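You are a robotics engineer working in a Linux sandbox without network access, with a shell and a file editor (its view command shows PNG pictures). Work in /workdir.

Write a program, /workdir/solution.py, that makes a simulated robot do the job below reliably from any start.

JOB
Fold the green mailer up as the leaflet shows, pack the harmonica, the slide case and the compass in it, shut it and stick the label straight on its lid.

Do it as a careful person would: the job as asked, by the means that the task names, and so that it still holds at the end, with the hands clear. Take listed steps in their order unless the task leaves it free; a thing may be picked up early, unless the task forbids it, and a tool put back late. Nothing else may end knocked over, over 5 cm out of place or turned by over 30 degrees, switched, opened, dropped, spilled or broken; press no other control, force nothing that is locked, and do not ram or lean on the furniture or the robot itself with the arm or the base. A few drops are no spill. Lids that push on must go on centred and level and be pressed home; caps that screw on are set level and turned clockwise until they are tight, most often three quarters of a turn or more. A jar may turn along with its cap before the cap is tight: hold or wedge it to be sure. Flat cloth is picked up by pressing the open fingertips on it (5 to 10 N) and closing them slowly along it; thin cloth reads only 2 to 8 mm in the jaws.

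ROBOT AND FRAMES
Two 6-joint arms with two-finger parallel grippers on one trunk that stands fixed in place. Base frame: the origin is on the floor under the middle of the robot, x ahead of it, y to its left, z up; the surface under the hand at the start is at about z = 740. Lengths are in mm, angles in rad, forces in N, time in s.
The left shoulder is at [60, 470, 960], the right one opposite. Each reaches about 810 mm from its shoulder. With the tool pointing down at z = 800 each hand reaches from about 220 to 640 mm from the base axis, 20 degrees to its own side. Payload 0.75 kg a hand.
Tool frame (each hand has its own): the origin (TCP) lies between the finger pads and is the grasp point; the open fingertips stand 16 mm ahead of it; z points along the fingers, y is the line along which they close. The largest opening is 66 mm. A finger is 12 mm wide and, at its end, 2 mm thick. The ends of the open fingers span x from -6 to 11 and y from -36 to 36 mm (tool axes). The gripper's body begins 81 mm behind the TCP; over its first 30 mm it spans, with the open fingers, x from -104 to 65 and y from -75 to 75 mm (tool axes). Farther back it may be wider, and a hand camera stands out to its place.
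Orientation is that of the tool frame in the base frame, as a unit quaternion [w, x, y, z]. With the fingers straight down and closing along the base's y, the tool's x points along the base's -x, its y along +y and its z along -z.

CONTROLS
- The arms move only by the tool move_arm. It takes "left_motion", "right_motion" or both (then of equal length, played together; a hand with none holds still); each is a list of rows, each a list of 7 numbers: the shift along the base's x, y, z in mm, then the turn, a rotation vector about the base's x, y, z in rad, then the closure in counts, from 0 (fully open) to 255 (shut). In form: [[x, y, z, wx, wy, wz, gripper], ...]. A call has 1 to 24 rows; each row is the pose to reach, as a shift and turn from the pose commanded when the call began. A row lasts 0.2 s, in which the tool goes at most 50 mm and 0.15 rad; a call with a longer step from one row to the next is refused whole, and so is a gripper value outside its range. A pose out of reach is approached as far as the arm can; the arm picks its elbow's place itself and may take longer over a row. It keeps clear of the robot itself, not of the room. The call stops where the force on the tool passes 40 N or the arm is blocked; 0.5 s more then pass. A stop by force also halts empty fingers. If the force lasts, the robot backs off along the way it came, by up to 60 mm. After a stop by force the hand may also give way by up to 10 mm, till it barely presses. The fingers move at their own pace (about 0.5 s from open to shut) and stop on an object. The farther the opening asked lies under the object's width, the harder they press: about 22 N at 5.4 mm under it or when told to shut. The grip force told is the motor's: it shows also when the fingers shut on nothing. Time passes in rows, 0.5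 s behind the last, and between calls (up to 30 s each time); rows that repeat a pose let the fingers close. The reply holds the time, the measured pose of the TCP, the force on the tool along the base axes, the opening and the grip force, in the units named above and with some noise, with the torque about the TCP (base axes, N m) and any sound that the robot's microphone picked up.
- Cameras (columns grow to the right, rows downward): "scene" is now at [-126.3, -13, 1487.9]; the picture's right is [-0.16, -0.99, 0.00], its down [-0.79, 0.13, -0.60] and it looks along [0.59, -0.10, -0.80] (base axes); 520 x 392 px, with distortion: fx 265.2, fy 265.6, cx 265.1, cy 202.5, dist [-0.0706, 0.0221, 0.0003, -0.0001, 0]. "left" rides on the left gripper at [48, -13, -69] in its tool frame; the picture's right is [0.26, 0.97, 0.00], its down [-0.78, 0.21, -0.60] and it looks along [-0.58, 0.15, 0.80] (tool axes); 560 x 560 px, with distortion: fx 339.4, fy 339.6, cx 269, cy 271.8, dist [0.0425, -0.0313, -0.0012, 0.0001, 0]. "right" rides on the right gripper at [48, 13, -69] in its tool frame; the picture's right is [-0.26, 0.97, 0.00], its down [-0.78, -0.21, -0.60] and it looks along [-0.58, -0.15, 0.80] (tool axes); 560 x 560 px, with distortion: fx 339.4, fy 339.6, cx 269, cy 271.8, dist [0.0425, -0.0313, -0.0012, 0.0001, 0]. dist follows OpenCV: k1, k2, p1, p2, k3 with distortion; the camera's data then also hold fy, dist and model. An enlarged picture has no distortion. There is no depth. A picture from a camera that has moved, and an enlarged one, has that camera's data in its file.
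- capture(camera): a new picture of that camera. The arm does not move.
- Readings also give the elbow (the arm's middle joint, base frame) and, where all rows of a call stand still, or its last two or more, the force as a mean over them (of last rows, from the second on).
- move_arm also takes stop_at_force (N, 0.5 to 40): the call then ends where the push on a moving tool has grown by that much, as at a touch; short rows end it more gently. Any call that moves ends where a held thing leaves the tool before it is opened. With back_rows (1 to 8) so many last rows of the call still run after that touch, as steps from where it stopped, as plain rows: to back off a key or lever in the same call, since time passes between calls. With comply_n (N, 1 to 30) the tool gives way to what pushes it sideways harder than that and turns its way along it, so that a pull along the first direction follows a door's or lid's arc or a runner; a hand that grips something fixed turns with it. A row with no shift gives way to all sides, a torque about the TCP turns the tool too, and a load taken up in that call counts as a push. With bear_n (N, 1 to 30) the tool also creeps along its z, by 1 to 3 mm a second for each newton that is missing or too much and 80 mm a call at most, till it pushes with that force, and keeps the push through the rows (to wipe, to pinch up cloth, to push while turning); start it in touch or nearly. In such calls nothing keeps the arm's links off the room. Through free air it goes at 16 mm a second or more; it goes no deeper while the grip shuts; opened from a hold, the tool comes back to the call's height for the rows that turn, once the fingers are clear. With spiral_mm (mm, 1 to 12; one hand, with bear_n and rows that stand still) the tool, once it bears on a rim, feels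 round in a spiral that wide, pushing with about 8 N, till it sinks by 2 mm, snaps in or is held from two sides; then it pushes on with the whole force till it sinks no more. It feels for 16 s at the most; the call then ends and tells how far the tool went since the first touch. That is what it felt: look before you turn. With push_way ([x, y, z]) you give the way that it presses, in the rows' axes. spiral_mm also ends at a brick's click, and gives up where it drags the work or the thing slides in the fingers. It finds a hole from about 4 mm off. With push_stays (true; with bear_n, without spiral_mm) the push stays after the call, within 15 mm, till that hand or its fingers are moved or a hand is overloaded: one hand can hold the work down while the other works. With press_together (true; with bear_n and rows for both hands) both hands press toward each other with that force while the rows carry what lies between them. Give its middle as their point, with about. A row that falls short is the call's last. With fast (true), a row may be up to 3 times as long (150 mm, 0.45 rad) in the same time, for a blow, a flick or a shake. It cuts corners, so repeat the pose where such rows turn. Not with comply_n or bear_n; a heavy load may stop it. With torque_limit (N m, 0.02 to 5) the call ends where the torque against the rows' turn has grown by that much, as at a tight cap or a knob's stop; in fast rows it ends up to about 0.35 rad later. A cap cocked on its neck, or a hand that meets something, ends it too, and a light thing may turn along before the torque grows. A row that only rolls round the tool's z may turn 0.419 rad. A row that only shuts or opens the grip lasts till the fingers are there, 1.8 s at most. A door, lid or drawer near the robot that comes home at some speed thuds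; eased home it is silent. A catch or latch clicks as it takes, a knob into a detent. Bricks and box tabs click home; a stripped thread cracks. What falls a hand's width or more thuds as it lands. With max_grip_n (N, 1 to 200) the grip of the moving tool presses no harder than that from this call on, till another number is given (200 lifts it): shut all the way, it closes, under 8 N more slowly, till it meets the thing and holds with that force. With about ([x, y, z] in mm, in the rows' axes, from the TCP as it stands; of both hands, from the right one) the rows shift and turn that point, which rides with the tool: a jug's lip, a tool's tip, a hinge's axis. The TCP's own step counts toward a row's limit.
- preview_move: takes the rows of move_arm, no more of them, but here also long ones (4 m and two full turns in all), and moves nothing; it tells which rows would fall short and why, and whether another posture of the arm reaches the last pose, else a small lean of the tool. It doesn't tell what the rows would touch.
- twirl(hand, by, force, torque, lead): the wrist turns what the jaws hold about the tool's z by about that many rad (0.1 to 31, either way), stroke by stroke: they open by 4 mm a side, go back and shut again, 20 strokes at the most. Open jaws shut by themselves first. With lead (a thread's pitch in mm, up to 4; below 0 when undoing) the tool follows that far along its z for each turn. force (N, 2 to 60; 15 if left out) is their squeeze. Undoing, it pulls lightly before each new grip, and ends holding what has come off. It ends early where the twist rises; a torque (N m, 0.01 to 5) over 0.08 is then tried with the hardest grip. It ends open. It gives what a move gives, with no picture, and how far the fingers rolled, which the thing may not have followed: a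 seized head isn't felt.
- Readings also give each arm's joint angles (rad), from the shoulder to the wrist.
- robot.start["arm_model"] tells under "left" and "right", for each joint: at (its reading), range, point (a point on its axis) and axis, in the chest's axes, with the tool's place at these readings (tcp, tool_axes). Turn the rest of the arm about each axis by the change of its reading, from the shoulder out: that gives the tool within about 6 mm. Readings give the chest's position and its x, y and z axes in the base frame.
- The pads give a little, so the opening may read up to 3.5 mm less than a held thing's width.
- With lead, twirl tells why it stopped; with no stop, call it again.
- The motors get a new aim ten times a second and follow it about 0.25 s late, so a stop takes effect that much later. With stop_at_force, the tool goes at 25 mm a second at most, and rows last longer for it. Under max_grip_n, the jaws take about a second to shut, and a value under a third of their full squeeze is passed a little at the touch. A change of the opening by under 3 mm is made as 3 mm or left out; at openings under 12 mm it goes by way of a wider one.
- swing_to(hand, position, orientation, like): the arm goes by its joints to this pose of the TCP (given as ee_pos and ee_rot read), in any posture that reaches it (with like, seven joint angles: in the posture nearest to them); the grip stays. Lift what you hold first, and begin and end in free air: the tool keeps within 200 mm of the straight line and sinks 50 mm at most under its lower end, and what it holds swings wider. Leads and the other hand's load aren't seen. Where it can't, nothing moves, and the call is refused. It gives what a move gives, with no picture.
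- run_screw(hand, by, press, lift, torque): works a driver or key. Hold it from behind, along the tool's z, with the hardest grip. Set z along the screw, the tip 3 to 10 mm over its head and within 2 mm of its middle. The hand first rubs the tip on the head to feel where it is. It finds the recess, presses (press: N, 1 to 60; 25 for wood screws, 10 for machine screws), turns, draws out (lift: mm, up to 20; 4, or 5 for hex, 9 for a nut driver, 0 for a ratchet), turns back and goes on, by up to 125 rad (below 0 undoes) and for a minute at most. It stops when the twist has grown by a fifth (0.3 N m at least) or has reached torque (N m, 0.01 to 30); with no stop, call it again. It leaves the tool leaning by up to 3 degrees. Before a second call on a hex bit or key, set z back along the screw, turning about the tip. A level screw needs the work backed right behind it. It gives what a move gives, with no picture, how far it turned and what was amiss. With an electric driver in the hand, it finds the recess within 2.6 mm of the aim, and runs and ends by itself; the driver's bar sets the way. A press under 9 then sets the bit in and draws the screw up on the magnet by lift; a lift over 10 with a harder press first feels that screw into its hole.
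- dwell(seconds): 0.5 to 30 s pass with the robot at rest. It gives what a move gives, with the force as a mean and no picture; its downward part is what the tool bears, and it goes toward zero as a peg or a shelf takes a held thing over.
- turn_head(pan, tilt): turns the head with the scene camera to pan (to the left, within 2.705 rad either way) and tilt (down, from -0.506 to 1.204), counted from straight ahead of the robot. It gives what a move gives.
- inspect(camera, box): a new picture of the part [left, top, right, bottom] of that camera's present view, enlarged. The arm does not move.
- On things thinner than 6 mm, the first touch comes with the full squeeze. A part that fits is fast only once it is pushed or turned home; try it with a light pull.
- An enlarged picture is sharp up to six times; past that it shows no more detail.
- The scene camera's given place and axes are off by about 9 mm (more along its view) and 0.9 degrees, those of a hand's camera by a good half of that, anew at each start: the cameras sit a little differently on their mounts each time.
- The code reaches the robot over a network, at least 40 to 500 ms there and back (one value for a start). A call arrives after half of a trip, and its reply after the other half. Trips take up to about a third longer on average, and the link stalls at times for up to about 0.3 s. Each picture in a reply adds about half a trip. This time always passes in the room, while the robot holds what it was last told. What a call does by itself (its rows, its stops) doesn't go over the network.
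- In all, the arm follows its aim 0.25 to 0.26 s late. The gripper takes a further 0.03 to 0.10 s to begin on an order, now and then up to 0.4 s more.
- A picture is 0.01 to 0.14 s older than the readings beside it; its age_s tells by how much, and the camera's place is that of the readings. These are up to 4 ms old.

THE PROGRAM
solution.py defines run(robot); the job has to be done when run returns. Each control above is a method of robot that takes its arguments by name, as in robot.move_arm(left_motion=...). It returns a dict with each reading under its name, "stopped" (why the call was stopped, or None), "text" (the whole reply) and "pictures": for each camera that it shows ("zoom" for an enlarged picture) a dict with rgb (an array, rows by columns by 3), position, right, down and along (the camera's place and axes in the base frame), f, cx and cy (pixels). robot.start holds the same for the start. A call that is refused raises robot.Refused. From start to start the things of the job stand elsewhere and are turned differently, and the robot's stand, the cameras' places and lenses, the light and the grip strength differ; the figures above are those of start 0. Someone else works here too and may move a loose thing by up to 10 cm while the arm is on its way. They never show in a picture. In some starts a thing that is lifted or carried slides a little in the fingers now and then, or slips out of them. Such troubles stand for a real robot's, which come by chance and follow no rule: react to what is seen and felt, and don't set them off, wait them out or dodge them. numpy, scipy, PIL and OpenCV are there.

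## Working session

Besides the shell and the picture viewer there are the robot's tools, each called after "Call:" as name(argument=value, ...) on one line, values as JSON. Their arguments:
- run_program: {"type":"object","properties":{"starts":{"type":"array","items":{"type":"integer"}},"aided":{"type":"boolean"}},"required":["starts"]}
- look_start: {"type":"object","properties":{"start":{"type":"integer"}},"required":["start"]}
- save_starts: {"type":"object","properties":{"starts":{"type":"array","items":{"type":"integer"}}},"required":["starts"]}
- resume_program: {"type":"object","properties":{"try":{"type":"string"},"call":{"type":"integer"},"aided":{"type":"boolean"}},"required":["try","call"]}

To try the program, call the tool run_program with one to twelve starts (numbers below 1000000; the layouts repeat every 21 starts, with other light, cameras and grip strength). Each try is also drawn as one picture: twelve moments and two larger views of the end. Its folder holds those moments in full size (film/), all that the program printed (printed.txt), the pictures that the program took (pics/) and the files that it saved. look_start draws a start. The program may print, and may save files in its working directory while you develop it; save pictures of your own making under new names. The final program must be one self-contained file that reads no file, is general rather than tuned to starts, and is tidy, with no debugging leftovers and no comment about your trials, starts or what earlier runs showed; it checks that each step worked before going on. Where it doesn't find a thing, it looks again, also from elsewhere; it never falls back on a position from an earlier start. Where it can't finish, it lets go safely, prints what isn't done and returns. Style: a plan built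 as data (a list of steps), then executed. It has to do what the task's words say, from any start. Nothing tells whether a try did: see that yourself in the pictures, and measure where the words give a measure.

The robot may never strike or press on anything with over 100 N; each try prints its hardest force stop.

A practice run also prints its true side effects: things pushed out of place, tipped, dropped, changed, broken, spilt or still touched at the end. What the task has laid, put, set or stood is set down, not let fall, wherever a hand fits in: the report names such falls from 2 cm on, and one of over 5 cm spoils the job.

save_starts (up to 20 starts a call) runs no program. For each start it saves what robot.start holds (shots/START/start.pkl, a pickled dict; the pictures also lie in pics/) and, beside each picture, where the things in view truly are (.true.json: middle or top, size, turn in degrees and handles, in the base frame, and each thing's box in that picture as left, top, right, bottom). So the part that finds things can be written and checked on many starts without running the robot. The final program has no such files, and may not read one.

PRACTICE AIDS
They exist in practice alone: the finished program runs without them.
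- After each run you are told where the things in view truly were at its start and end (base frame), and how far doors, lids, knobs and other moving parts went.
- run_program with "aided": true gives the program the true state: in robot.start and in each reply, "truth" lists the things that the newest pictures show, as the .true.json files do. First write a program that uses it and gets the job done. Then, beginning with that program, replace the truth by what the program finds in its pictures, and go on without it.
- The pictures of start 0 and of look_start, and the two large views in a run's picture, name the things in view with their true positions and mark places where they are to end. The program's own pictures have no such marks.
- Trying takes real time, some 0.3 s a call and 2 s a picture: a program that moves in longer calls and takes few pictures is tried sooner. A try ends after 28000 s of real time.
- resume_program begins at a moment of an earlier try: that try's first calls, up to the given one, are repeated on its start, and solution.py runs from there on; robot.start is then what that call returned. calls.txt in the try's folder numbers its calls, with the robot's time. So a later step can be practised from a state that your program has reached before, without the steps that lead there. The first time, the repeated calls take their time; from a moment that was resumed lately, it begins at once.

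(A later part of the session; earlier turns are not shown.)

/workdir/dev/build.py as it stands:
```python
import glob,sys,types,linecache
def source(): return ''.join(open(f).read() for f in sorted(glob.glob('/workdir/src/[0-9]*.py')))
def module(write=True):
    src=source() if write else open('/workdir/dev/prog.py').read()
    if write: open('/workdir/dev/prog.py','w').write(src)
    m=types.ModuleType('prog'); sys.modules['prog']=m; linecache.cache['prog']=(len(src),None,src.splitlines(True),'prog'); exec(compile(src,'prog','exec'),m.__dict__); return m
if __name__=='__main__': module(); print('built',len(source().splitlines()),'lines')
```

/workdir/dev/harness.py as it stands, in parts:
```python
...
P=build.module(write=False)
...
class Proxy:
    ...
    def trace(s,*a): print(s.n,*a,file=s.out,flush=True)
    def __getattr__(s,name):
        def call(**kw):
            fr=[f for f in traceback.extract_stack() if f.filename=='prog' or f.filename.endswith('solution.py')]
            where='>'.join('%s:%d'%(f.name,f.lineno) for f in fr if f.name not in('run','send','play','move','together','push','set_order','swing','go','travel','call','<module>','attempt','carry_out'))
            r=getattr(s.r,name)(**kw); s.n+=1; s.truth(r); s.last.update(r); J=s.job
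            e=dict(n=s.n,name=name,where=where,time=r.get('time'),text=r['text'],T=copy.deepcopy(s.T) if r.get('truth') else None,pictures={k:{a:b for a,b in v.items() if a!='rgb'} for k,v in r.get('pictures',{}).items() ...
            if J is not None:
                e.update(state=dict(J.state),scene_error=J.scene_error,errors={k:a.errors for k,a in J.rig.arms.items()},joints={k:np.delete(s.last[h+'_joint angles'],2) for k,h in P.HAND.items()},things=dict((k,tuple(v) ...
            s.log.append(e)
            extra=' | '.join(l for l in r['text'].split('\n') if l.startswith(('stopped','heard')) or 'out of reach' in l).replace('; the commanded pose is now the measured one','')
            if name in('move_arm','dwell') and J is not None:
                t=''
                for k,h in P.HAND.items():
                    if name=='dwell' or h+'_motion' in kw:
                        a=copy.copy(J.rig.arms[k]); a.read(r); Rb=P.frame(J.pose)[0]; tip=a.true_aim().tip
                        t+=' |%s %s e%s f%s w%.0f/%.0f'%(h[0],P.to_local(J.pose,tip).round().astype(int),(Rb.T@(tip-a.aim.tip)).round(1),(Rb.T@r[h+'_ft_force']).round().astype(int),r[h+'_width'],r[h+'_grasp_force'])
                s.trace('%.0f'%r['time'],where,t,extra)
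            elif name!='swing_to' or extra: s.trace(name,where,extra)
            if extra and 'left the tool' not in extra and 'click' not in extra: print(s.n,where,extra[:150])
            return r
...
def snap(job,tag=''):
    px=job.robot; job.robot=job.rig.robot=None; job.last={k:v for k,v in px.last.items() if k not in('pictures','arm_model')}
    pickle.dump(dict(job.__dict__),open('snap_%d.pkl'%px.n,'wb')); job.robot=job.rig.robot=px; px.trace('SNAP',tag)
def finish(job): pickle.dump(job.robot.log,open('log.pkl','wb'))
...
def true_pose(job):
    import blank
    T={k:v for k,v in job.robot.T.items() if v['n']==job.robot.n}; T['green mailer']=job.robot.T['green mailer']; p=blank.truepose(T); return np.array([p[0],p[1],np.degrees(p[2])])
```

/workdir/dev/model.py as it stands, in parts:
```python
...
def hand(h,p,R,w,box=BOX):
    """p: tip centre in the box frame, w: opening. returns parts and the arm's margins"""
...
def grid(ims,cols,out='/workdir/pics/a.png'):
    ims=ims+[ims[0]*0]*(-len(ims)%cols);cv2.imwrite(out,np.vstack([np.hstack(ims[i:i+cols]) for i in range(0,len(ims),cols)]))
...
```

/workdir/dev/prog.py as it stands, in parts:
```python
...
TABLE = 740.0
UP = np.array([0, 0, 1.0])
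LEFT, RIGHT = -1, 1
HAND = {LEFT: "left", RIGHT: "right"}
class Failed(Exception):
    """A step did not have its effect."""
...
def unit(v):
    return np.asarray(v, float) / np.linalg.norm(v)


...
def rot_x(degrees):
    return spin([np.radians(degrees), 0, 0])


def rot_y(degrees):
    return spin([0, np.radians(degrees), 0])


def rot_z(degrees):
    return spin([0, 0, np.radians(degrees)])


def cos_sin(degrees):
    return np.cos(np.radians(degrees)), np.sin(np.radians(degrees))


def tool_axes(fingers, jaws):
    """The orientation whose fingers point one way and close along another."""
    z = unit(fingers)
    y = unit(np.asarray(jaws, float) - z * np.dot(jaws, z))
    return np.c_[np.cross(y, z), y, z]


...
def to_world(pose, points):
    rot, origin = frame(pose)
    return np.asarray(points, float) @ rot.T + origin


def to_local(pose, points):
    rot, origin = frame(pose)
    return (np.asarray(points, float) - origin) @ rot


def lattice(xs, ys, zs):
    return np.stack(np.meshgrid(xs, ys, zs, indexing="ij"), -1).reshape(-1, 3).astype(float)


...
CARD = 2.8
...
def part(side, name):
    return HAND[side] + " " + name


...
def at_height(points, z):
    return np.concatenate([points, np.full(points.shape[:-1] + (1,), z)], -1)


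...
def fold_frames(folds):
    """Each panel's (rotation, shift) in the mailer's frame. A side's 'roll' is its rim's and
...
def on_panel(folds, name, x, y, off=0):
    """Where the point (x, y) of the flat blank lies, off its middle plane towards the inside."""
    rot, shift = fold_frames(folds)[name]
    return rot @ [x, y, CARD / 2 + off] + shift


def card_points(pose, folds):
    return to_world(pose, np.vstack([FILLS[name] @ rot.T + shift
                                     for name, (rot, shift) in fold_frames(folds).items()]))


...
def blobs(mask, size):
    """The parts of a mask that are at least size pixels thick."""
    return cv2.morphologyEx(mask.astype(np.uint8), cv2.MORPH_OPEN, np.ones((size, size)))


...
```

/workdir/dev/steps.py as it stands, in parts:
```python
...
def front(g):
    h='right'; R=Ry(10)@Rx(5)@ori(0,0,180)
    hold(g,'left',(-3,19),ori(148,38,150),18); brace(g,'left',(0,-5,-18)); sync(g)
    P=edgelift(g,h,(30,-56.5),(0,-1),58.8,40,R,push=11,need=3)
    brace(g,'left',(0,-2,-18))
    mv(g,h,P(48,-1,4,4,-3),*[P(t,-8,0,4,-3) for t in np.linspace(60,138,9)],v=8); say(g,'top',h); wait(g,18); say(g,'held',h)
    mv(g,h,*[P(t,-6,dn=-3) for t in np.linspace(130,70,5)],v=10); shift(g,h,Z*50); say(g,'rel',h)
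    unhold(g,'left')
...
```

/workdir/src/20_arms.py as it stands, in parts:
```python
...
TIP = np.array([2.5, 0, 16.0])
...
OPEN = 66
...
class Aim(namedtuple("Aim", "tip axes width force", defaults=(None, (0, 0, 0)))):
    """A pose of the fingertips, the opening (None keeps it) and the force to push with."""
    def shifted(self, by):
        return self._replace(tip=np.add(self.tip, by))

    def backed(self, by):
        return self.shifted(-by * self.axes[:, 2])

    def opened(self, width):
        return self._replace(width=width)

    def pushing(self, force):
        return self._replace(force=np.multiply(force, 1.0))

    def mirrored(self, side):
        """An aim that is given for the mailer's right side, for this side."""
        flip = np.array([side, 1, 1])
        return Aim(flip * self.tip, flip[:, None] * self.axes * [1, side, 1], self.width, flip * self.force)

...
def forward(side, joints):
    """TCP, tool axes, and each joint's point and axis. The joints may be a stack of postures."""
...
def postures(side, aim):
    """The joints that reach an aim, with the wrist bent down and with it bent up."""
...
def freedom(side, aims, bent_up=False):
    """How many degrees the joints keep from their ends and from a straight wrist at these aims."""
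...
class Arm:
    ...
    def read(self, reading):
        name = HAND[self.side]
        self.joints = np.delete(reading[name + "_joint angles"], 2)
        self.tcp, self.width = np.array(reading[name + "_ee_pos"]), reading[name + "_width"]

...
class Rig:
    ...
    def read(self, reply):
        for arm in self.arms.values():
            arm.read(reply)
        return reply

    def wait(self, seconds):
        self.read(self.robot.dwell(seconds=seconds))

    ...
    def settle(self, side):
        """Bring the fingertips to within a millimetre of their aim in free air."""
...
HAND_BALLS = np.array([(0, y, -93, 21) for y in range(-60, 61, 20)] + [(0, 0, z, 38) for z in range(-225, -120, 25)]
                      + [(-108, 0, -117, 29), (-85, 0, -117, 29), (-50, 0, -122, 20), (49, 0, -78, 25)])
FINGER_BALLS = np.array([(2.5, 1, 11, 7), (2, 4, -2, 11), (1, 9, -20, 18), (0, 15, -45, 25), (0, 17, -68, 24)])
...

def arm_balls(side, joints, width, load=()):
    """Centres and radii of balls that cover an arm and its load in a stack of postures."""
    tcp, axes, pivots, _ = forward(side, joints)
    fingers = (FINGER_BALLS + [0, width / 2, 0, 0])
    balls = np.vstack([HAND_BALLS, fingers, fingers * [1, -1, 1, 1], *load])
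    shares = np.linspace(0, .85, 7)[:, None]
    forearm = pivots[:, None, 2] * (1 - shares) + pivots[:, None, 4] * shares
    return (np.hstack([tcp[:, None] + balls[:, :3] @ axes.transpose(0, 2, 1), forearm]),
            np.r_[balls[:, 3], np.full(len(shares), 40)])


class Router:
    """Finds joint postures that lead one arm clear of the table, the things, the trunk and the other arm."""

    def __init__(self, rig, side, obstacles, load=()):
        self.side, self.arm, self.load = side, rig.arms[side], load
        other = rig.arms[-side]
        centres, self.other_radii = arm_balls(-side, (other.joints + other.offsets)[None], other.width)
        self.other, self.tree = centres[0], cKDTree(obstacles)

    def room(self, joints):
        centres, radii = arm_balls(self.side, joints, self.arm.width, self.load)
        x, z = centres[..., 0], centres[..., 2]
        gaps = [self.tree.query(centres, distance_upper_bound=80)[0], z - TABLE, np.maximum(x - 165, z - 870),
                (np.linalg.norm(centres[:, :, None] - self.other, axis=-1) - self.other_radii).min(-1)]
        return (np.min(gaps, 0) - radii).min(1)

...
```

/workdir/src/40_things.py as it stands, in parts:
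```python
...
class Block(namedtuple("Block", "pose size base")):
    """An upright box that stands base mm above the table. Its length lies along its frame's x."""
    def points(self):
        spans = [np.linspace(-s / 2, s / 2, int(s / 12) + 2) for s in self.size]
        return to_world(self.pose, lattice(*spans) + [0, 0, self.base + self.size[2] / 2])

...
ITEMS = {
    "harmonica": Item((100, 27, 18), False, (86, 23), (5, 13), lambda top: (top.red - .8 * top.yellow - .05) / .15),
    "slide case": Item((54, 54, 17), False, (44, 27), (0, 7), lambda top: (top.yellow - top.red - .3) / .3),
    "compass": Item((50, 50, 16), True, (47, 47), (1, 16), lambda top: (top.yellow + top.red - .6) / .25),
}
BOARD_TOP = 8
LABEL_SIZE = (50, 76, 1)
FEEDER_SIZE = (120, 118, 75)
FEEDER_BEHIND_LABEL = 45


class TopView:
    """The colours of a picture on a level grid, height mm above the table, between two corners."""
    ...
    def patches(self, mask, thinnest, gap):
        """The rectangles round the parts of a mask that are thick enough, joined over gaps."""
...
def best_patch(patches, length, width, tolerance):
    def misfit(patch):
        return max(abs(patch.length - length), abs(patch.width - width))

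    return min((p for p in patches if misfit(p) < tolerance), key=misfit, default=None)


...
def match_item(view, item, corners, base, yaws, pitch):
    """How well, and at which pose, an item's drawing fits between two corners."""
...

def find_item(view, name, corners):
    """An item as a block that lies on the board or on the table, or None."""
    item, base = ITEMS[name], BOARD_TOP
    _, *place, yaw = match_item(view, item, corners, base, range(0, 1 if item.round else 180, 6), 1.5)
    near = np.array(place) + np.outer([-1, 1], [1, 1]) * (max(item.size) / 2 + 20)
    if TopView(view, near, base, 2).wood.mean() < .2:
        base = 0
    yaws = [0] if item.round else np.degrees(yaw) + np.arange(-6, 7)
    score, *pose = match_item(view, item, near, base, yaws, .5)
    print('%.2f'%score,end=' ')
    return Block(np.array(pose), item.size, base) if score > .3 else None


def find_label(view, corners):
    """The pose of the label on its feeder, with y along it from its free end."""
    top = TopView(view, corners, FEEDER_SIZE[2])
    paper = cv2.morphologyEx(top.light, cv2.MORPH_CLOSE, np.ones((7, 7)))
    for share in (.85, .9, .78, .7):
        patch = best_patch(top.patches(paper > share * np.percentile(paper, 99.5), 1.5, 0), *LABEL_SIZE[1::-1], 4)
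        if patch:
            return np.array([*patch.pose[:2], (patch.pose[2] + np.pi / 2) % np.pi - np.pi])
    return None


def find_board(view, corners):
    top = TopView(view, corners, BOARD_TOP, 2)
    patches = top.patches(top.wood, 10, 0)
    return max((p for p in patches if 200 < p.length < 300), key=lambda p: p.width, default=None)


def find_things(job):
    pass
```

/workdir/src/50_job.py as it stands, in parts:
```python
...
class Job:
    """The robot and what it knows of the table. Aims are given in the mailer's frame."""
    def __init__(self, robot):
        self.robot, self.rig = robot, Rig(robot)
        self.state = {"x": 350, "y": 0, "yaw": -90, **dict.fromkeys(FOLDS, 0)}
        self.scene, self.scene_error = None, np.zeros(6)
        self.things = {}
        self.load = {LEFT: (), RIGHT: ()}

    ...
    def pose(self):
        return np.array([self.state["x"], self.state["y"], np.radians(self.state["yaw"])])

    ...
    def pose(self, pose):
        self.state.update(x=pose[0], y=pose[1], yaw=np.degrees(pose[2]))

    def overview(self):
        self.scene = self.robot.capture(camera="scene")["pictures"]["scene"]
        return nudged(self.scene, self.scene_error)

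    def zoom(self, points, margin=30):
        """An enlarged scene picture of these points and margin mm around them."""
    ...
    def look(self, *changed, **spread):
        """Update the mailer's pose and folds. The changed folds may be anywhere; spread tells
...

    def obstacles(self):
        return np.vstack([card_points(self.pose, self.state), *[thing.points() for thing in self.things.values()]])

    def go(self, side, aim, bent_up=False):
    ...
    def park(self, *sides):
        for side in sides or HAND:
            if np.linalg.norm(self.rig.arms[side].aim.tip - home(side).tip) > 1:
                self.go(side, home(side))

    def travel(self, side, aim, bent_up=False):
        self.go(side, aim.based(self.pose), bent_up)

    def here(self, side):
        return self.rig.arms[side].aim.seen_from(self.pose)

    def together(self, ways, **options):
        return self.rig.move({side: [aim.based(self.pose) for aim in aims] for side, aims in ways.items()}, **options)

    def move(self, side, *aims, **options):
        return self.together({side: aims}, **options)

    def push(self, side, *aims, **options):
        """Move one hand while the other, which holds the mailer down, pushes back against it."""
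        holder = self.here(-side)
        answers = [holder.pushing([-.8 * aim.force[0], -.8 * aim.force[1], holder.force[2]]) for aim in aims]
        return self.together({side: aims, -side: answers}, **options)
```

```bash
cd /workdir; python3 - <<'E'
s=open('src/40_things.py').read()
s=s.replace("(47, 47), (1, 16)","(47, 47), (1, 14)")
a=s.index('def find_item'); b=s.index('def find_label')
s=s[:a]+'''def around(place, reach):
    return np.array(place[:2]) + np.outer([-1, 1], [reach, reach])


def find_item(view, name, corners, least_fit):
    """An item as a block that lies on the board or on the table, or None."""
    item, base = ITEMS[name], BOARD_TOP
    _, *place, yaw = match_item(view, item, corners, base, range(0, 1 if item.round else 180, 6), 1.5)
    near = around(place, max(item.size) / 2 + 20)
    if TopView(view, near, base, 2).wood.mean() < .15:
        base = 0
    yaws = [0] if item.round else np.degrees(yaw) + np.arange(-6, 7)
    fit, *pose = match_item(view, item, near, base, yaws, .5)
    return Block(np.array(pose), item.size, base) if fit > least_fit else None


'''+s[b:]
a=s.index('def find_board')
s=s[:a]+'''def feeder_under(label):
    """The feeder together with the label that hangs over its front."""
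    depth = FEEDER_BEHIND_LABEL + (FEEDER_SIZE[1] + LABEL_SIZE[1]) / 2
    middle = to_world(label, [0, (depth - LABEL_SIZE[1]) / 2, 0])
    return Block(np.r_[middle[:2], label[2]], (FEEDER_SIZE[0], depth, FEEDER_SIZE[2]), 0)


def find_board(view):
    top = TopView(view, WHOLE_TABLE, BOARD_TOP, 2)
    patch = best_patch(top.patches(top.wood, 10, 0), 260, 160, 70)
    return patch and Block(patch.pose, (patch.length, patch.width, BOARD_TOP), 0)


def leaflet_points(view):
    """Points that fill the room above the pale paper at the back of the table."""
    top = TopView(view, ((560, -350), (780, 350)), 0, 3)
    pale = (top.light > 1.25 * np.percentile(top.light, 35)) & (top.yellow < .15)
    foot = top.grid[::4, ::4][blobs(cv2.morphologyEx(np.uint8(pale), cv2.MORPH_CLOSE, np.ones((5, 5))), 7)[::4, ::4] > 0]
    return (foot + np.arange(0, 200, 25)[:, None, None] * UP).reshape(-1, 3)


'''
s=s.replace('''FEEDER_BEHIND_LABEL = 45
''','''FEEDER_BEHIND_LABEL = 45
WHOLE_TABLE = ((180, -700), (800, 700))
''')
open('src/40_things.py','w').write(s)

s=open('src/50_job.py').read()
s=s.replace('''    def obstacles(self):
        return np.vstack([card_points(self.pose, self.state), *[thing.points() for thing in self.things.values()]])
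''','''    def zoom_on(self, corners, height):
        return self.zoom(at_height(lattice(*np.transpose(corners), [0])[:, :2], TABLE + height), 0)

    def scan_table(self, find, height, first_areas):
        """What find(view, corners) gives first, in these areas and then all over the table."""
        tiles = [around((x, y), 190) for x in (370, 620) for y in (-400, 400, -150, 150, -600, 600)]
        for corners in [*first_areas, *tiles]:
            found = find(self.zoom_on(corners, height), corners)
            if found is not None:
                return found
        return None

    def locate_item(self, name):
        known = [self.things[n] for n in (name, "board") if n in self.things]
        block = self.scan_table(lambda view, corners: find_item(view, name, corners, .72), BOARD_TOP,
                                [around(thing.pose, 180) for thing in known])
        if block is None:
            raise Failed(f"the {name} is not to be found")
        self.things[name] = block
        return block

    def locate_label(self):
        label = self.scan_table(find_label, FEEDER_SIZE[2], [around(self.things["feeder"].pose, 150)]
                                if "feeder" in self.things else [around((400, 330), 190)])
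        if label is None:
            raise Failed("the label is not to be found")
        self.things["feeder"] = feeder_under(label)
        return label

    def locate_things(self):
        view = self.overview()
        self.leaflet, board = leaflet_points(view), find_board(view)
        if board:
            self.things["board"] = board
        self.locate_label()
        for name in ITEMS:
            self.locate_item(name)

    def surroundings(self):
        return np.vstack([self.leaflet, *[thing.points() for thing in self.things.values()]])

    def obstacles(self):
        return np.vstack([card_points(self.pose, self.state), self.surroundings()])
''').replace("        self.things = {}\n","        self.things, self.leaflet = {}, np.zeros((0, 3))\n")
open('src/50_job.py','w').write(s)
s=open('src/55_survey.py').read()
s=s.replace("find_things(job)","job.locate_things()")
open('src/55_survey.py','w').write(s)

s=open('src/20_arms.py').read()
a=s.index('def arm_balls'); b=s.index('class Router')
s=s[:a]+'''def hand_balls(width):
    """Balls (x, y, z, radius) in the tool frame that cover a hand."""
    finger = FINGER_BALLS + [0, width / 2, 0, 0]
    return np.vstack([HAND_BALLS, finger, finger * [1, -1, 1, 1]])


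def arm_balls(side, joints, width, load=()):
    """Centres and radii of balls that cover an arm and its load in a stack of postures."""
    tcp, axes, pivots, _ = forward(side, joints)
    balls = np.vstack([hand_balls(width), *load])
    shares = np.linspace(0, .85, 7)[:, None]
    forearm = pivots[:, None, 2] * (1 - shares) + pivots[:, None, 4] * shares
    return (np.hstack([tcp[:, None] + balls[:, :3] @ axes.transpose(0, 2, 1), forearm]),
            np.r_[balls[:, 3], np.full(len(shares), 40)])


def free_room(tree, points):
    """How far points are from the obstacles in the tree and from the robot's trunk."""
    return np.minimum(tree.query(points, distance_upper_bound=80)[0],
                      np.maximum(points[..., 0] - 168, points[..., 2] - 873))


'''+s[b:]
s=s.replace('''        x, z = centres[..., 0], centres[..., 2]
        gaps = [self.tree.query(centres, distance_upper_bound=80)[0], z - TABLE, np.maximum(x - 165, z - 870),
''','''        gaps = [free_room(self.tree, centres), centres[..., 2] - TABLE,
''')
open('src/20_arms.py','w').write(s)
E
cat > src/60_handling.py <<'E'
# ---------------------------------------------------------------- holding and moving the mailer

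SQUARE = -np.pi / 2
ACROSS, DEEP = np.eye(3)[:2]


def leaning(azimuth, tilt, roll):
    """Fingers down, with the hand's body tilted towards an azimuth and rolled about the fingers."""
    return rot_z(azimuth) @ rot_y(tilt) @ tool_axes(-UP, -DEEP) @ rot_z(roll)


def sideways(tilt, bracket_in_front=False):
    """Fingers down and closing across the mailer, with the hand's body tilted to the right."""
    return leaning(0, tilt, -90 if bracket_in_front else 90)


def by_finger(point, axes, width, towards, force=(0, 0, 0)):
    """The aim that puts at a point the one fingertip which lies towards that side of the hand."""
    return Aim(point - axes[:, 1] * np.sign(axes[:, 1] @ towards) * width / 2, axes, width, force)


def on_card(x, y, axes):
    """The shut fingertips in touch with card that lies on the table."""
    return Aim(np.array([x, y, CARD + 6 * abs(axes[2, 0]) + 2 * abs(axes[2, 1])]), axes, 0)


def press_on(job, aims, force, approach=100 * UP):
    """Bring each hand down on its aim and keep it pressing."""
    for side, aim in aims.items():
        job.travel(side, aim.shifted(approach))
    job.together({s: [a.shifted(.7 * approach), a.shifted(.06 * approach)] for s, a in aims.items()})
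    job.together({s: [a, a.pushing(-force * UP)] for s, a in aims.items()}, step=3)


def lift_off(job, *sides, approach=100 * UP):
    eased = {side: job.here(side).pushing((0, 0, 0)) for side in sides}
    job.together({side: [aim, aim.shifted(approach)] for side, aim in eased.items()})


def wrist_bend(job, side, aims):
    """Whether these aims are better reached with the wrist bent up."""
    based = [aim.based(job.pose) for aim in aims]
    return freedom(side, based, True) > freedom(side, based, False)


UNDER_LID = np.array([0, -45, 130])


def floor_brace(side):
    """Both open fingertips on the middle of the floor, clear of the upright lid."""
    return Aim(np.array([0, -6, 4.0]), rot_x(12) @ sideways(0, True), OPEN).mirrored(side)


def sliding_grips(job):
    """Where to press to slide the mailer, how hard and from where to come. Two hands can turn it."""
    if job.state["lid"] > 70:
        return {RIGHT: Aim(np.array([0, 0, 60.0]), leaning(0, 20, 0), OPEN)}, 14, 70 * UP
    if max(job.state["left outer"], job.state["right outer"]) > 15:
        return {RIGHT: floor_brace(RIGHT)}, 22, UNDER_LID
    x, y = (75, 70) if job.state["back"] < 10 else (125, -10)
    square = rot_z(-90 - job.state["yaw"])
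    grips = {side: on_card(x, y, sideways(25)).mirrored(side) for side in HAND}
    return {side: aim._replace(axes=square @ aim.axes) for side, aim in grips.items()}, 12, 90 * UP


class Crowding:
    """Rates places of the mailer by how close they bring it, and hands at work on it, to the
    things, the trunk and the ends of the joints. The work is a list of (side, aims)."""

    def __init__(self, job, work):
        self.work, self.tree = work, cKDTree(job.surroundings())
        self.card = to_local(job.pose, card_points(job.pose, job.state))[::2]
        aims = [aim for _, aims in work for aim in aims]
        self.centres = np.vstack([a.tip + (hand_balls(a.width)[:, :3] - TIP) @ a.axes.T for a in aims])
        self.radii = np.tile(hand_balls(0)[:, 3], len(aims))

    def of_card(self, pose):
        return max(0, 15 - self.tree.query(to_world(pose, self.card), distance_upper_bound=15)[0].min()) ** 2

    def __call__(self, pose):
        room = (free_room(self.tree, to_world(pose, self.centres)) - self.radii).min()
        free = min(max(freedom(side, [a.based(pose) for a in aims], bent_up) for bent_up in (False, True))
                   for side, aims in self.work)
        return self.of_card(pose) + max(0, 12 - room) ** 2 + max(0, 12 - free) ** 2


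def slide_mailer(job, goal, crowding):
    grips, force, approach = sliding_grips(job)
    start, middle = job.pose, (job.pose + goal) / 2
    detours = [np.r_[middle[:2] + (dx, dy), yaw] for dx in (0, -30) for dy in (0, -30, 30)
               for yaw in (middle[2], start[2], goal[2])]
    path = min((np.vstack([np.linspace(start, via, 5)[:-1], np.linspace(via, goal, 5)]) for via in detours),
               key=lambda poses: sum(map(crowding.of_card, poses)) + np.linalg.norm(poses[4] - middle) / 3)
    press_on(job, grips, force, approach)
    ways = {}
    for side, grip in grips.items():
        tips = np.array([to_world(pose, grip.tip) for pose in path])
        ways[side] = [grip.based(start)._replace(tip=b, force=force * (.3 * unit(b - a + 1e-6 * UP) - UP))
                      for a, b in zip(tips, tips[1:])]
    job.rig.move(ways, step=10)
    job.pose = goal
    lift_off(job, *grips, approach=approach)
    job.park()


def make_room(job, *work):
    """With the hands out of the way, see where the mailer is, and slide it to where there is room
    for the work."""
    job.park()
    for _ in range(4):
        job.look()
        crowding, turnable = Crowding(job, work), len(sliding_grips(job)[0]) == 2
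        askew = turnable and abs(job.pose[2] - SQUARE) > np.radians(6)
        if not askew and crowding(job.pose) < 20:
            return
        places = lattice(range(345, 420, 10), range(-120, 121, 10), [SQUARE if turnable else job.pose[2]])
        costs = [crowding(place) + np.linalg.norm(place - job.pose) / 20 for place in places]
        if not askew and min(costs) > .6 * crowding(job.pose) - 10:
            return
        slide_mailer(job, places[np.argmin(costs)], crowding)
    raise Failed("the mailer does not slide to a free place")


def demand(condition, complaint):
    if not condition:
        raise Failed(complaint)


E
cat > src/65_walls.py <<'E'
# ---------------------------------------------------------------- steps: front wall, back wall, ears

class Flat(namedtuple("Flat", "hinge outward length axes")):
    """A panel that lies on the table, and the open hand whose outer finger works at its cut edge."""

    def at(self, angle, beyond=0, off=-1, press=0, lift=0):
        cos, sin = cos_sin(angle)
        along, normal = cos * self.outward + sin * UP, cos * UP - sin * self.outward
        point = [*self.hinge, CARD / 2 + 6 * abs(self.axes[2, 0])] + (self.length + beyond) * along + off * normal
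        return by_finger(point, self.axes, OPEN, self.outward, lift * normal - press * along)


def pry(job, side, flat, top):
    """Stand a finger on the table, press it against the cut edge and take the edge up along its arc."""
    beside = flat.at(0, 8)
    job.travel(side, beside.shifted(70 * UP))
    job.move(side, beside.shifted(50 * UP), beside.shifted(6 * UP))
    job.move(side, beside, beside.pushing(-5 * UP), step=2.5)
    job.push(side, flat.at(0, 6, press=2, lift=-4), flat.at(0, press=12, lift=-4), step=2.5)
    job.push(side, *[flat.at(a, press=np.interp(a, (0, 40), (12, 9)), lift=1) for a in np.linspace(0, top, 9)], step=5)
    job.rig.wait(5)
    job.push(side, flat.at(.7 * top, press=4), flat.at(.5 * top, 4), flat.at(.4 * top, 14), step=10)


FRONT_WALL = Flat((30, -56.5), -DEEP, 58.8, rot_y(10) @ rot_x(5) @ leaning(0, 0, 180))
FRONT_HOLD = on_card(-3, 19, leaning(148, 38, 150))
BACK_EAR = Flat((95, 82), ACROSS, 53, sideways(10))
BACK_HOLD = on_card(0, 20, leaning(258, 28, 170))
EAR_HOLD = on_card(-24, 9, leaning(240, 20, 148))


def behind_front(angle, force=0):
    cos, sin = cos_sin(min(angle, 90))
    return FRONT_WALL.at(angle, -8 * sin, -2 - 8 * cos, force * cos, force)


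def front_work():
    return [(RIGHT, [FRONT_WALL.at(0, 8), behind_front(90), behind_front(140)]), (LEFT, [FRONT_HOLD])]


def square_blank(job):
    make_room(job, *front_work(), *back_work())


def raise_front(job):
    make_room(job, *front_work())
    press_on(job, {LEFT: FRONT_HOLD}, 18)
    job.look()
    if job.state["front"] < 18:
        pry(job, RIGHT, FRONT_WALL, 65)
        job.look("front")
        demand(job.state["front"] > 18, "the front wall did not come up")
    else:
        job.travel(RIGHT, behind_front(job.state["front"]).shifted(70 * UP - 14 * DEEP))
    start = job.state["front"]
    job.move(RIGHT, behind_front(start).shifted(-12 * DEEP).opened(OPEN), step=12)
    job.push(RIGHT, *[behind_front(a, 4) for a in np.linspace(start, 140, 11)], step=8)
    job.rig.wait(20)
    job.push(RIGHT, *[behind_front(a) for a in np.linspace(130, 68, 5)], step=10)
    job.move(RIGHT, job.here(RIGHT).shifted(60 * UP))
    job.state["front"] = 80
    lift_off(job, LEFT)
    job.park()
    job.look("front")
    demand(job.state["front"] > 70, "the front wall does not stand")


def round_back(angle, swing, dip, width, x, radius=43, force=(0, 0, 0)):
    """The jaws round the back wall's right end, with the lower finger behind it."""
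    rot, shift = fold_frames({"back": angle})["back"]
    (cos_swing, sin_swing), (cos_dip, sin_dip) = cos_sin(swing), cos_sin(dip)
    axes = (rot_x(-max(0, angle - 125) / 2) @ rot
            @ tool_axes([-cos_dip * cos_swing, -cos_dip * sin_swing, -sin_dip], UP))
    point = rot @ [x, 56.5 + radius, 0 if width else CARD / 2] + shift
    return Aim(point + axes[:, 1] * width / 2, axes, width, rot @ force)


def pinching_back(angle, down=0):
    return round_back(angle, 34, (85 - angle) / 10, 0, 82).pushing(-down * UP)


UNDER_BACK_EAR = [round_back(0, 0, 30, OPEN, x, radius).shifted(z * UP)
                  for x, radius, z in ((175, 35, 110), (160, 35, 30), (145, 38, 5))]


def back_work():
    return [(RIGHT, [BACK_EAR.at(0, 8)]), (LEFT, [BACK_HOLD]),
            (RIGHT, [*UNDER_BACK_EAR, round_back(65, 10, 16, 45, 96), pinching_back(85), pinching_back(146)])]


def raise_back(job):
    """The lid hangs on the back wall's edge, so a finger gets under the wall by way of its ear."""
    make_room(job, *back_work())
    press_on(job, {LEFT: BACK_HOLD}, 18)
    job.look()
    if job.state["back"] < 15 and job.state["right back ear"] < 22:
        pry(job, RIGHT, BACK_EAR, 66)
        job.move(RIGHT, BACK_EAR.at(26, 35).shifted(70 * UP))
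        job.look("right back ear")
        demand(job.state["right back ear"] > 18, "the back ear did not come up")
    job.travel(RIGHT, UNDER_BACK_EAR[0], wrist_bend(job, RIGHT, back_work()[-1][1]))
    job.move(RIGHT, *UNDER_BACK_EAR, step=20)
    job.rig.settle(RIGHT)
    job.move(RIGHT, round_back(0, 0, 30, OPEN, 110, 40).shifted(3 * UP),
             round_back(4, 0, 30, OPEN, 98, force=(-3, 0, 1)), step=6)
    job.move(RIGHT, round_back(20, 0, 28, 60, 96, force=(-2, 0, 5)), round_back(65, 10, 16, 45, 96, force=(-2, 0, 5)),
             step=6, turn=.06)
    job.rig.wait(5)
    job.move(RIGHT, round_back(22, 0, 22, 45, 100), round_back(22, 0, 22, 45, 82, 41), step=8, turn=.08)
    job.move(RIGHT, *[round_back(*shape, 82, force=(0, 0, 2.5)) for shape in (
        (45, 6, 20, 40), (60, 15, 14, 35), (75, 26, 6, 28), (85, 34, 0, 22))], step=6, turn=.06)
    job.move(RIGHT, pinching_back(85), hold=4, max_grip_n=22)
    job.state.update({"back": 82, "right back ear": 10})
    demand(1.5 < job.rig.arms[RIGHT].width < 7, "the back wall is not between the fingers")
    job.move(RIGHT, pinching_back(85, 8))
    lift_off(job, LEFT, approach=70 * UP)
    job.park(LEFT)
    job.move(RIGHT, *[pinching_back(a, np.interp(a, (120, 146), (8, 13))) for a in np.linspace(85, 146, 8)],
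             step=6, turn=.06)
    job.rig.wait(20)
    job.move(RIGHT, *[pinching_back(a, 5) for a in np.linspace(140, 88, 5)], pinching_back(87), step=6, turn=.06)
    job.move(RIGHT, pinching_back(87).opened(30), hold=1, max_grip_n=200)
    job.move(RIGHT, job.here(RIGHT).backed(90))
    job.park()
    job.look("back", "right back ear", front=4, lid=3)
    demand(job.state["back"] > 70, "the back wall does not stand")


def behind_ear(state, side, wall, angle, out=36, off=-4):
    """The shut fingers behind an ear that stands at this angle."""
    swing = (135 - angle) / 145
    axes, y = (leaning(30 * swing - 14, 55, 0), 84.5) if wall == "back" else (leaning(3 - 17 * swing, 45, 0), -84.5)
    name = f"right {wall} ear"
    return Aim(on_panel({**state, name: angle}, name, 95 + out, y, off), axes, 0).mirrored(side)


def fold_ears(job, side):
    outward = side * ACROSS
    make_room(job, (-side, [EAR_HOLD.mirrored(side)]),
              *[(side, [behind_ear(job.state, side, wall, a, 45, -14) for a in (-10, 140)]) for wall in ("back", "front")])
    press_on(job, {-side: EAR_HOLD.mirrored(side)}, 15, 110 * UP)
    job.look()
    names = [part(side, wall + " ear") for wall in ("back", "front")]
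    for wall, name in zip(("back", "front"), names):
        def behind(*place):
            return behind_ear(job.state, side, wall, *place)

        start = job.state[name]
        if start > 65:
            continue
        clear = behind(start - 10, 45, -14)
        job.travel(side, clear.shifted(45 * outward + 80 * UP), wrist_bend(job, side, [clear, behind(140)]))
        job.move(side, clear.shifted(35 * outward + 45 * UP), clear)
        job.move(side, *map(behind, np.linspace(start, 138, 10)), step=9)
        job.rig.wait(16)
        clear = behind(70, 36, -14)
        job.move(side, *map(behind, np.linspace(138, 80, 4)), clear, clear.shifted(45 * outward + 60 * UP), step=14)
        job.state[name] = 79
    lift_off(job, -side, approach=110 * UP)
    job.park()
    job.look(*names, front=5, back=5)
    demand(min(job.state[name] for name in names) > 60, "an ear is not folded in")


E
cat > src/90_plan.py <<'E'
# ---------------------------------------------------------------- the plan

def let_go(job):
    """Ease both hands, open them a little, draw them back and park them."""
    for side, arm in job.rig.arms.items():
        eased = arm.aim.pushing((0, 0, 0)).opened(max(arm.aim.width, min(OPEN, arm.width + 12)))
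        if eased.tip[2] < TABLE + 200:
            job.rig.move({side: [eased]}, hold=2, max_grip_n=200)
            job.rig.move({side: [eased.backed(40), eased.backed(70).shifted(40 * UP)]}, step=15)
    job.park()


Step = namedtuple("Step", "aim action arguments", defaults=((),))
PLAN = [
    Step("find the things and calibrate", survey),
    Step("square the blank", square_blank),
    Step("raise the front wall", raise_front),
    Step("raise the back wall", raise_back),
    Step("fold the right ears in", fold_ears, (RIGHT,)),
    Step("fold the left ears in", fold_ears, (LEFT,)),
]
TRIES = 3


def carry_out(job, step):
    for _ in range(TRIES):
        try:
            step.action(job, *step.arguments)
            return True
        except (Failed, job.robot.Refused) as trouble:
            print(f"Trouble while trying to {step.aim}: {trouble}")
        try:
            let_go(job)
        except (Failed, job.robot.Refused) as trouble:
            print(f"Trouble while letting go: {trouble}")
    return False


def run(robot):
    job = Job(robot)
    for number, step in enumerate(PLAN):
        if not carry_out(job, step):
            print("Not done:", "; ".join(step.aim for step in PLAN[number:]))
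            return
    print("The mailer is folded, packed, shut and labelled.")
E
cat >> dev/harness.py <<'E'
def main(robot,resume=None,first=0,last=99,tries=None,before=None):
    job=start(robot,resume); px=job.robot
    if tries: P.TRIES=tries
    try:
        if before: before(job)
        for i,step in enumerate(P.PLAN):
            if not first<=i<=last: continue
            snap(job,'%d %s'%(i,step.aim)); n=px.n; ok=P.carry_out(job,step)
            if i==0 and ok:
                job.look()
                if px.T: job.shift=np.array([job.state[k] for k in P.POSE])-true_pose(job)
            line=[l for l in open('trace.txt') if ' LOOK ' in l][-1].split('LOOK')[1].strip()
            px.trace('END',i,step.aim,ok,line)
            if not ok: print('FAILED',i,step.aim,'@%d'%n,line); break
        else: print('ok to',min(last,len(P.PLAN)-1),'@%d'%px.n,line)
        snap(job,'end')
    finally: finish(job)
E
cat > solution.py <<'E'
import sys; sys.path.insert(0,'/workdir/dev')
from harness import *
def run(robot): main(robot,tries=1)
E
sed -i "s/things=dict((k,tuple(v)) for k,v in J.things.items())/things=dict((k,tuple(v)) for k,v in J.things.items()),leaflet=J.leaflet[:,0].min(initial=999)/" dev/harness.py
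python3 dev/build.py
```

```text
built 1436 lines
```

```bash
cd /workdir && ls && ls src dev
```

```text
dev
pics
runs
shots
solution.py
src
start0
dev:
__pycache__
blank.py
body.py
build.py
ca.py
cal.pkl
cal1.py
cal2.py
cb.py
cc.py
cd.py
core.py
data.py
dry.py
geo.py
harness.py
kin.py
lg.py
logs.py
model.py
opt.py
plot.py
prog.py
rect.py
rig.py
sheet.py
steps.py
sv1.py
sv2.py
t1.py
t2.py
t3.py
t4.py
td.py
te.py
tf.py
tj.py
top.py
tv.py
tv2.py
zooms.pkl

src:
00_head.py
10_mailer.py
20_arms.py
30_vision.py
35_calibration.py
40_things.py
50_job.py
55_survey.py
60_handling.py
65_walls.py
90_plan.py
```

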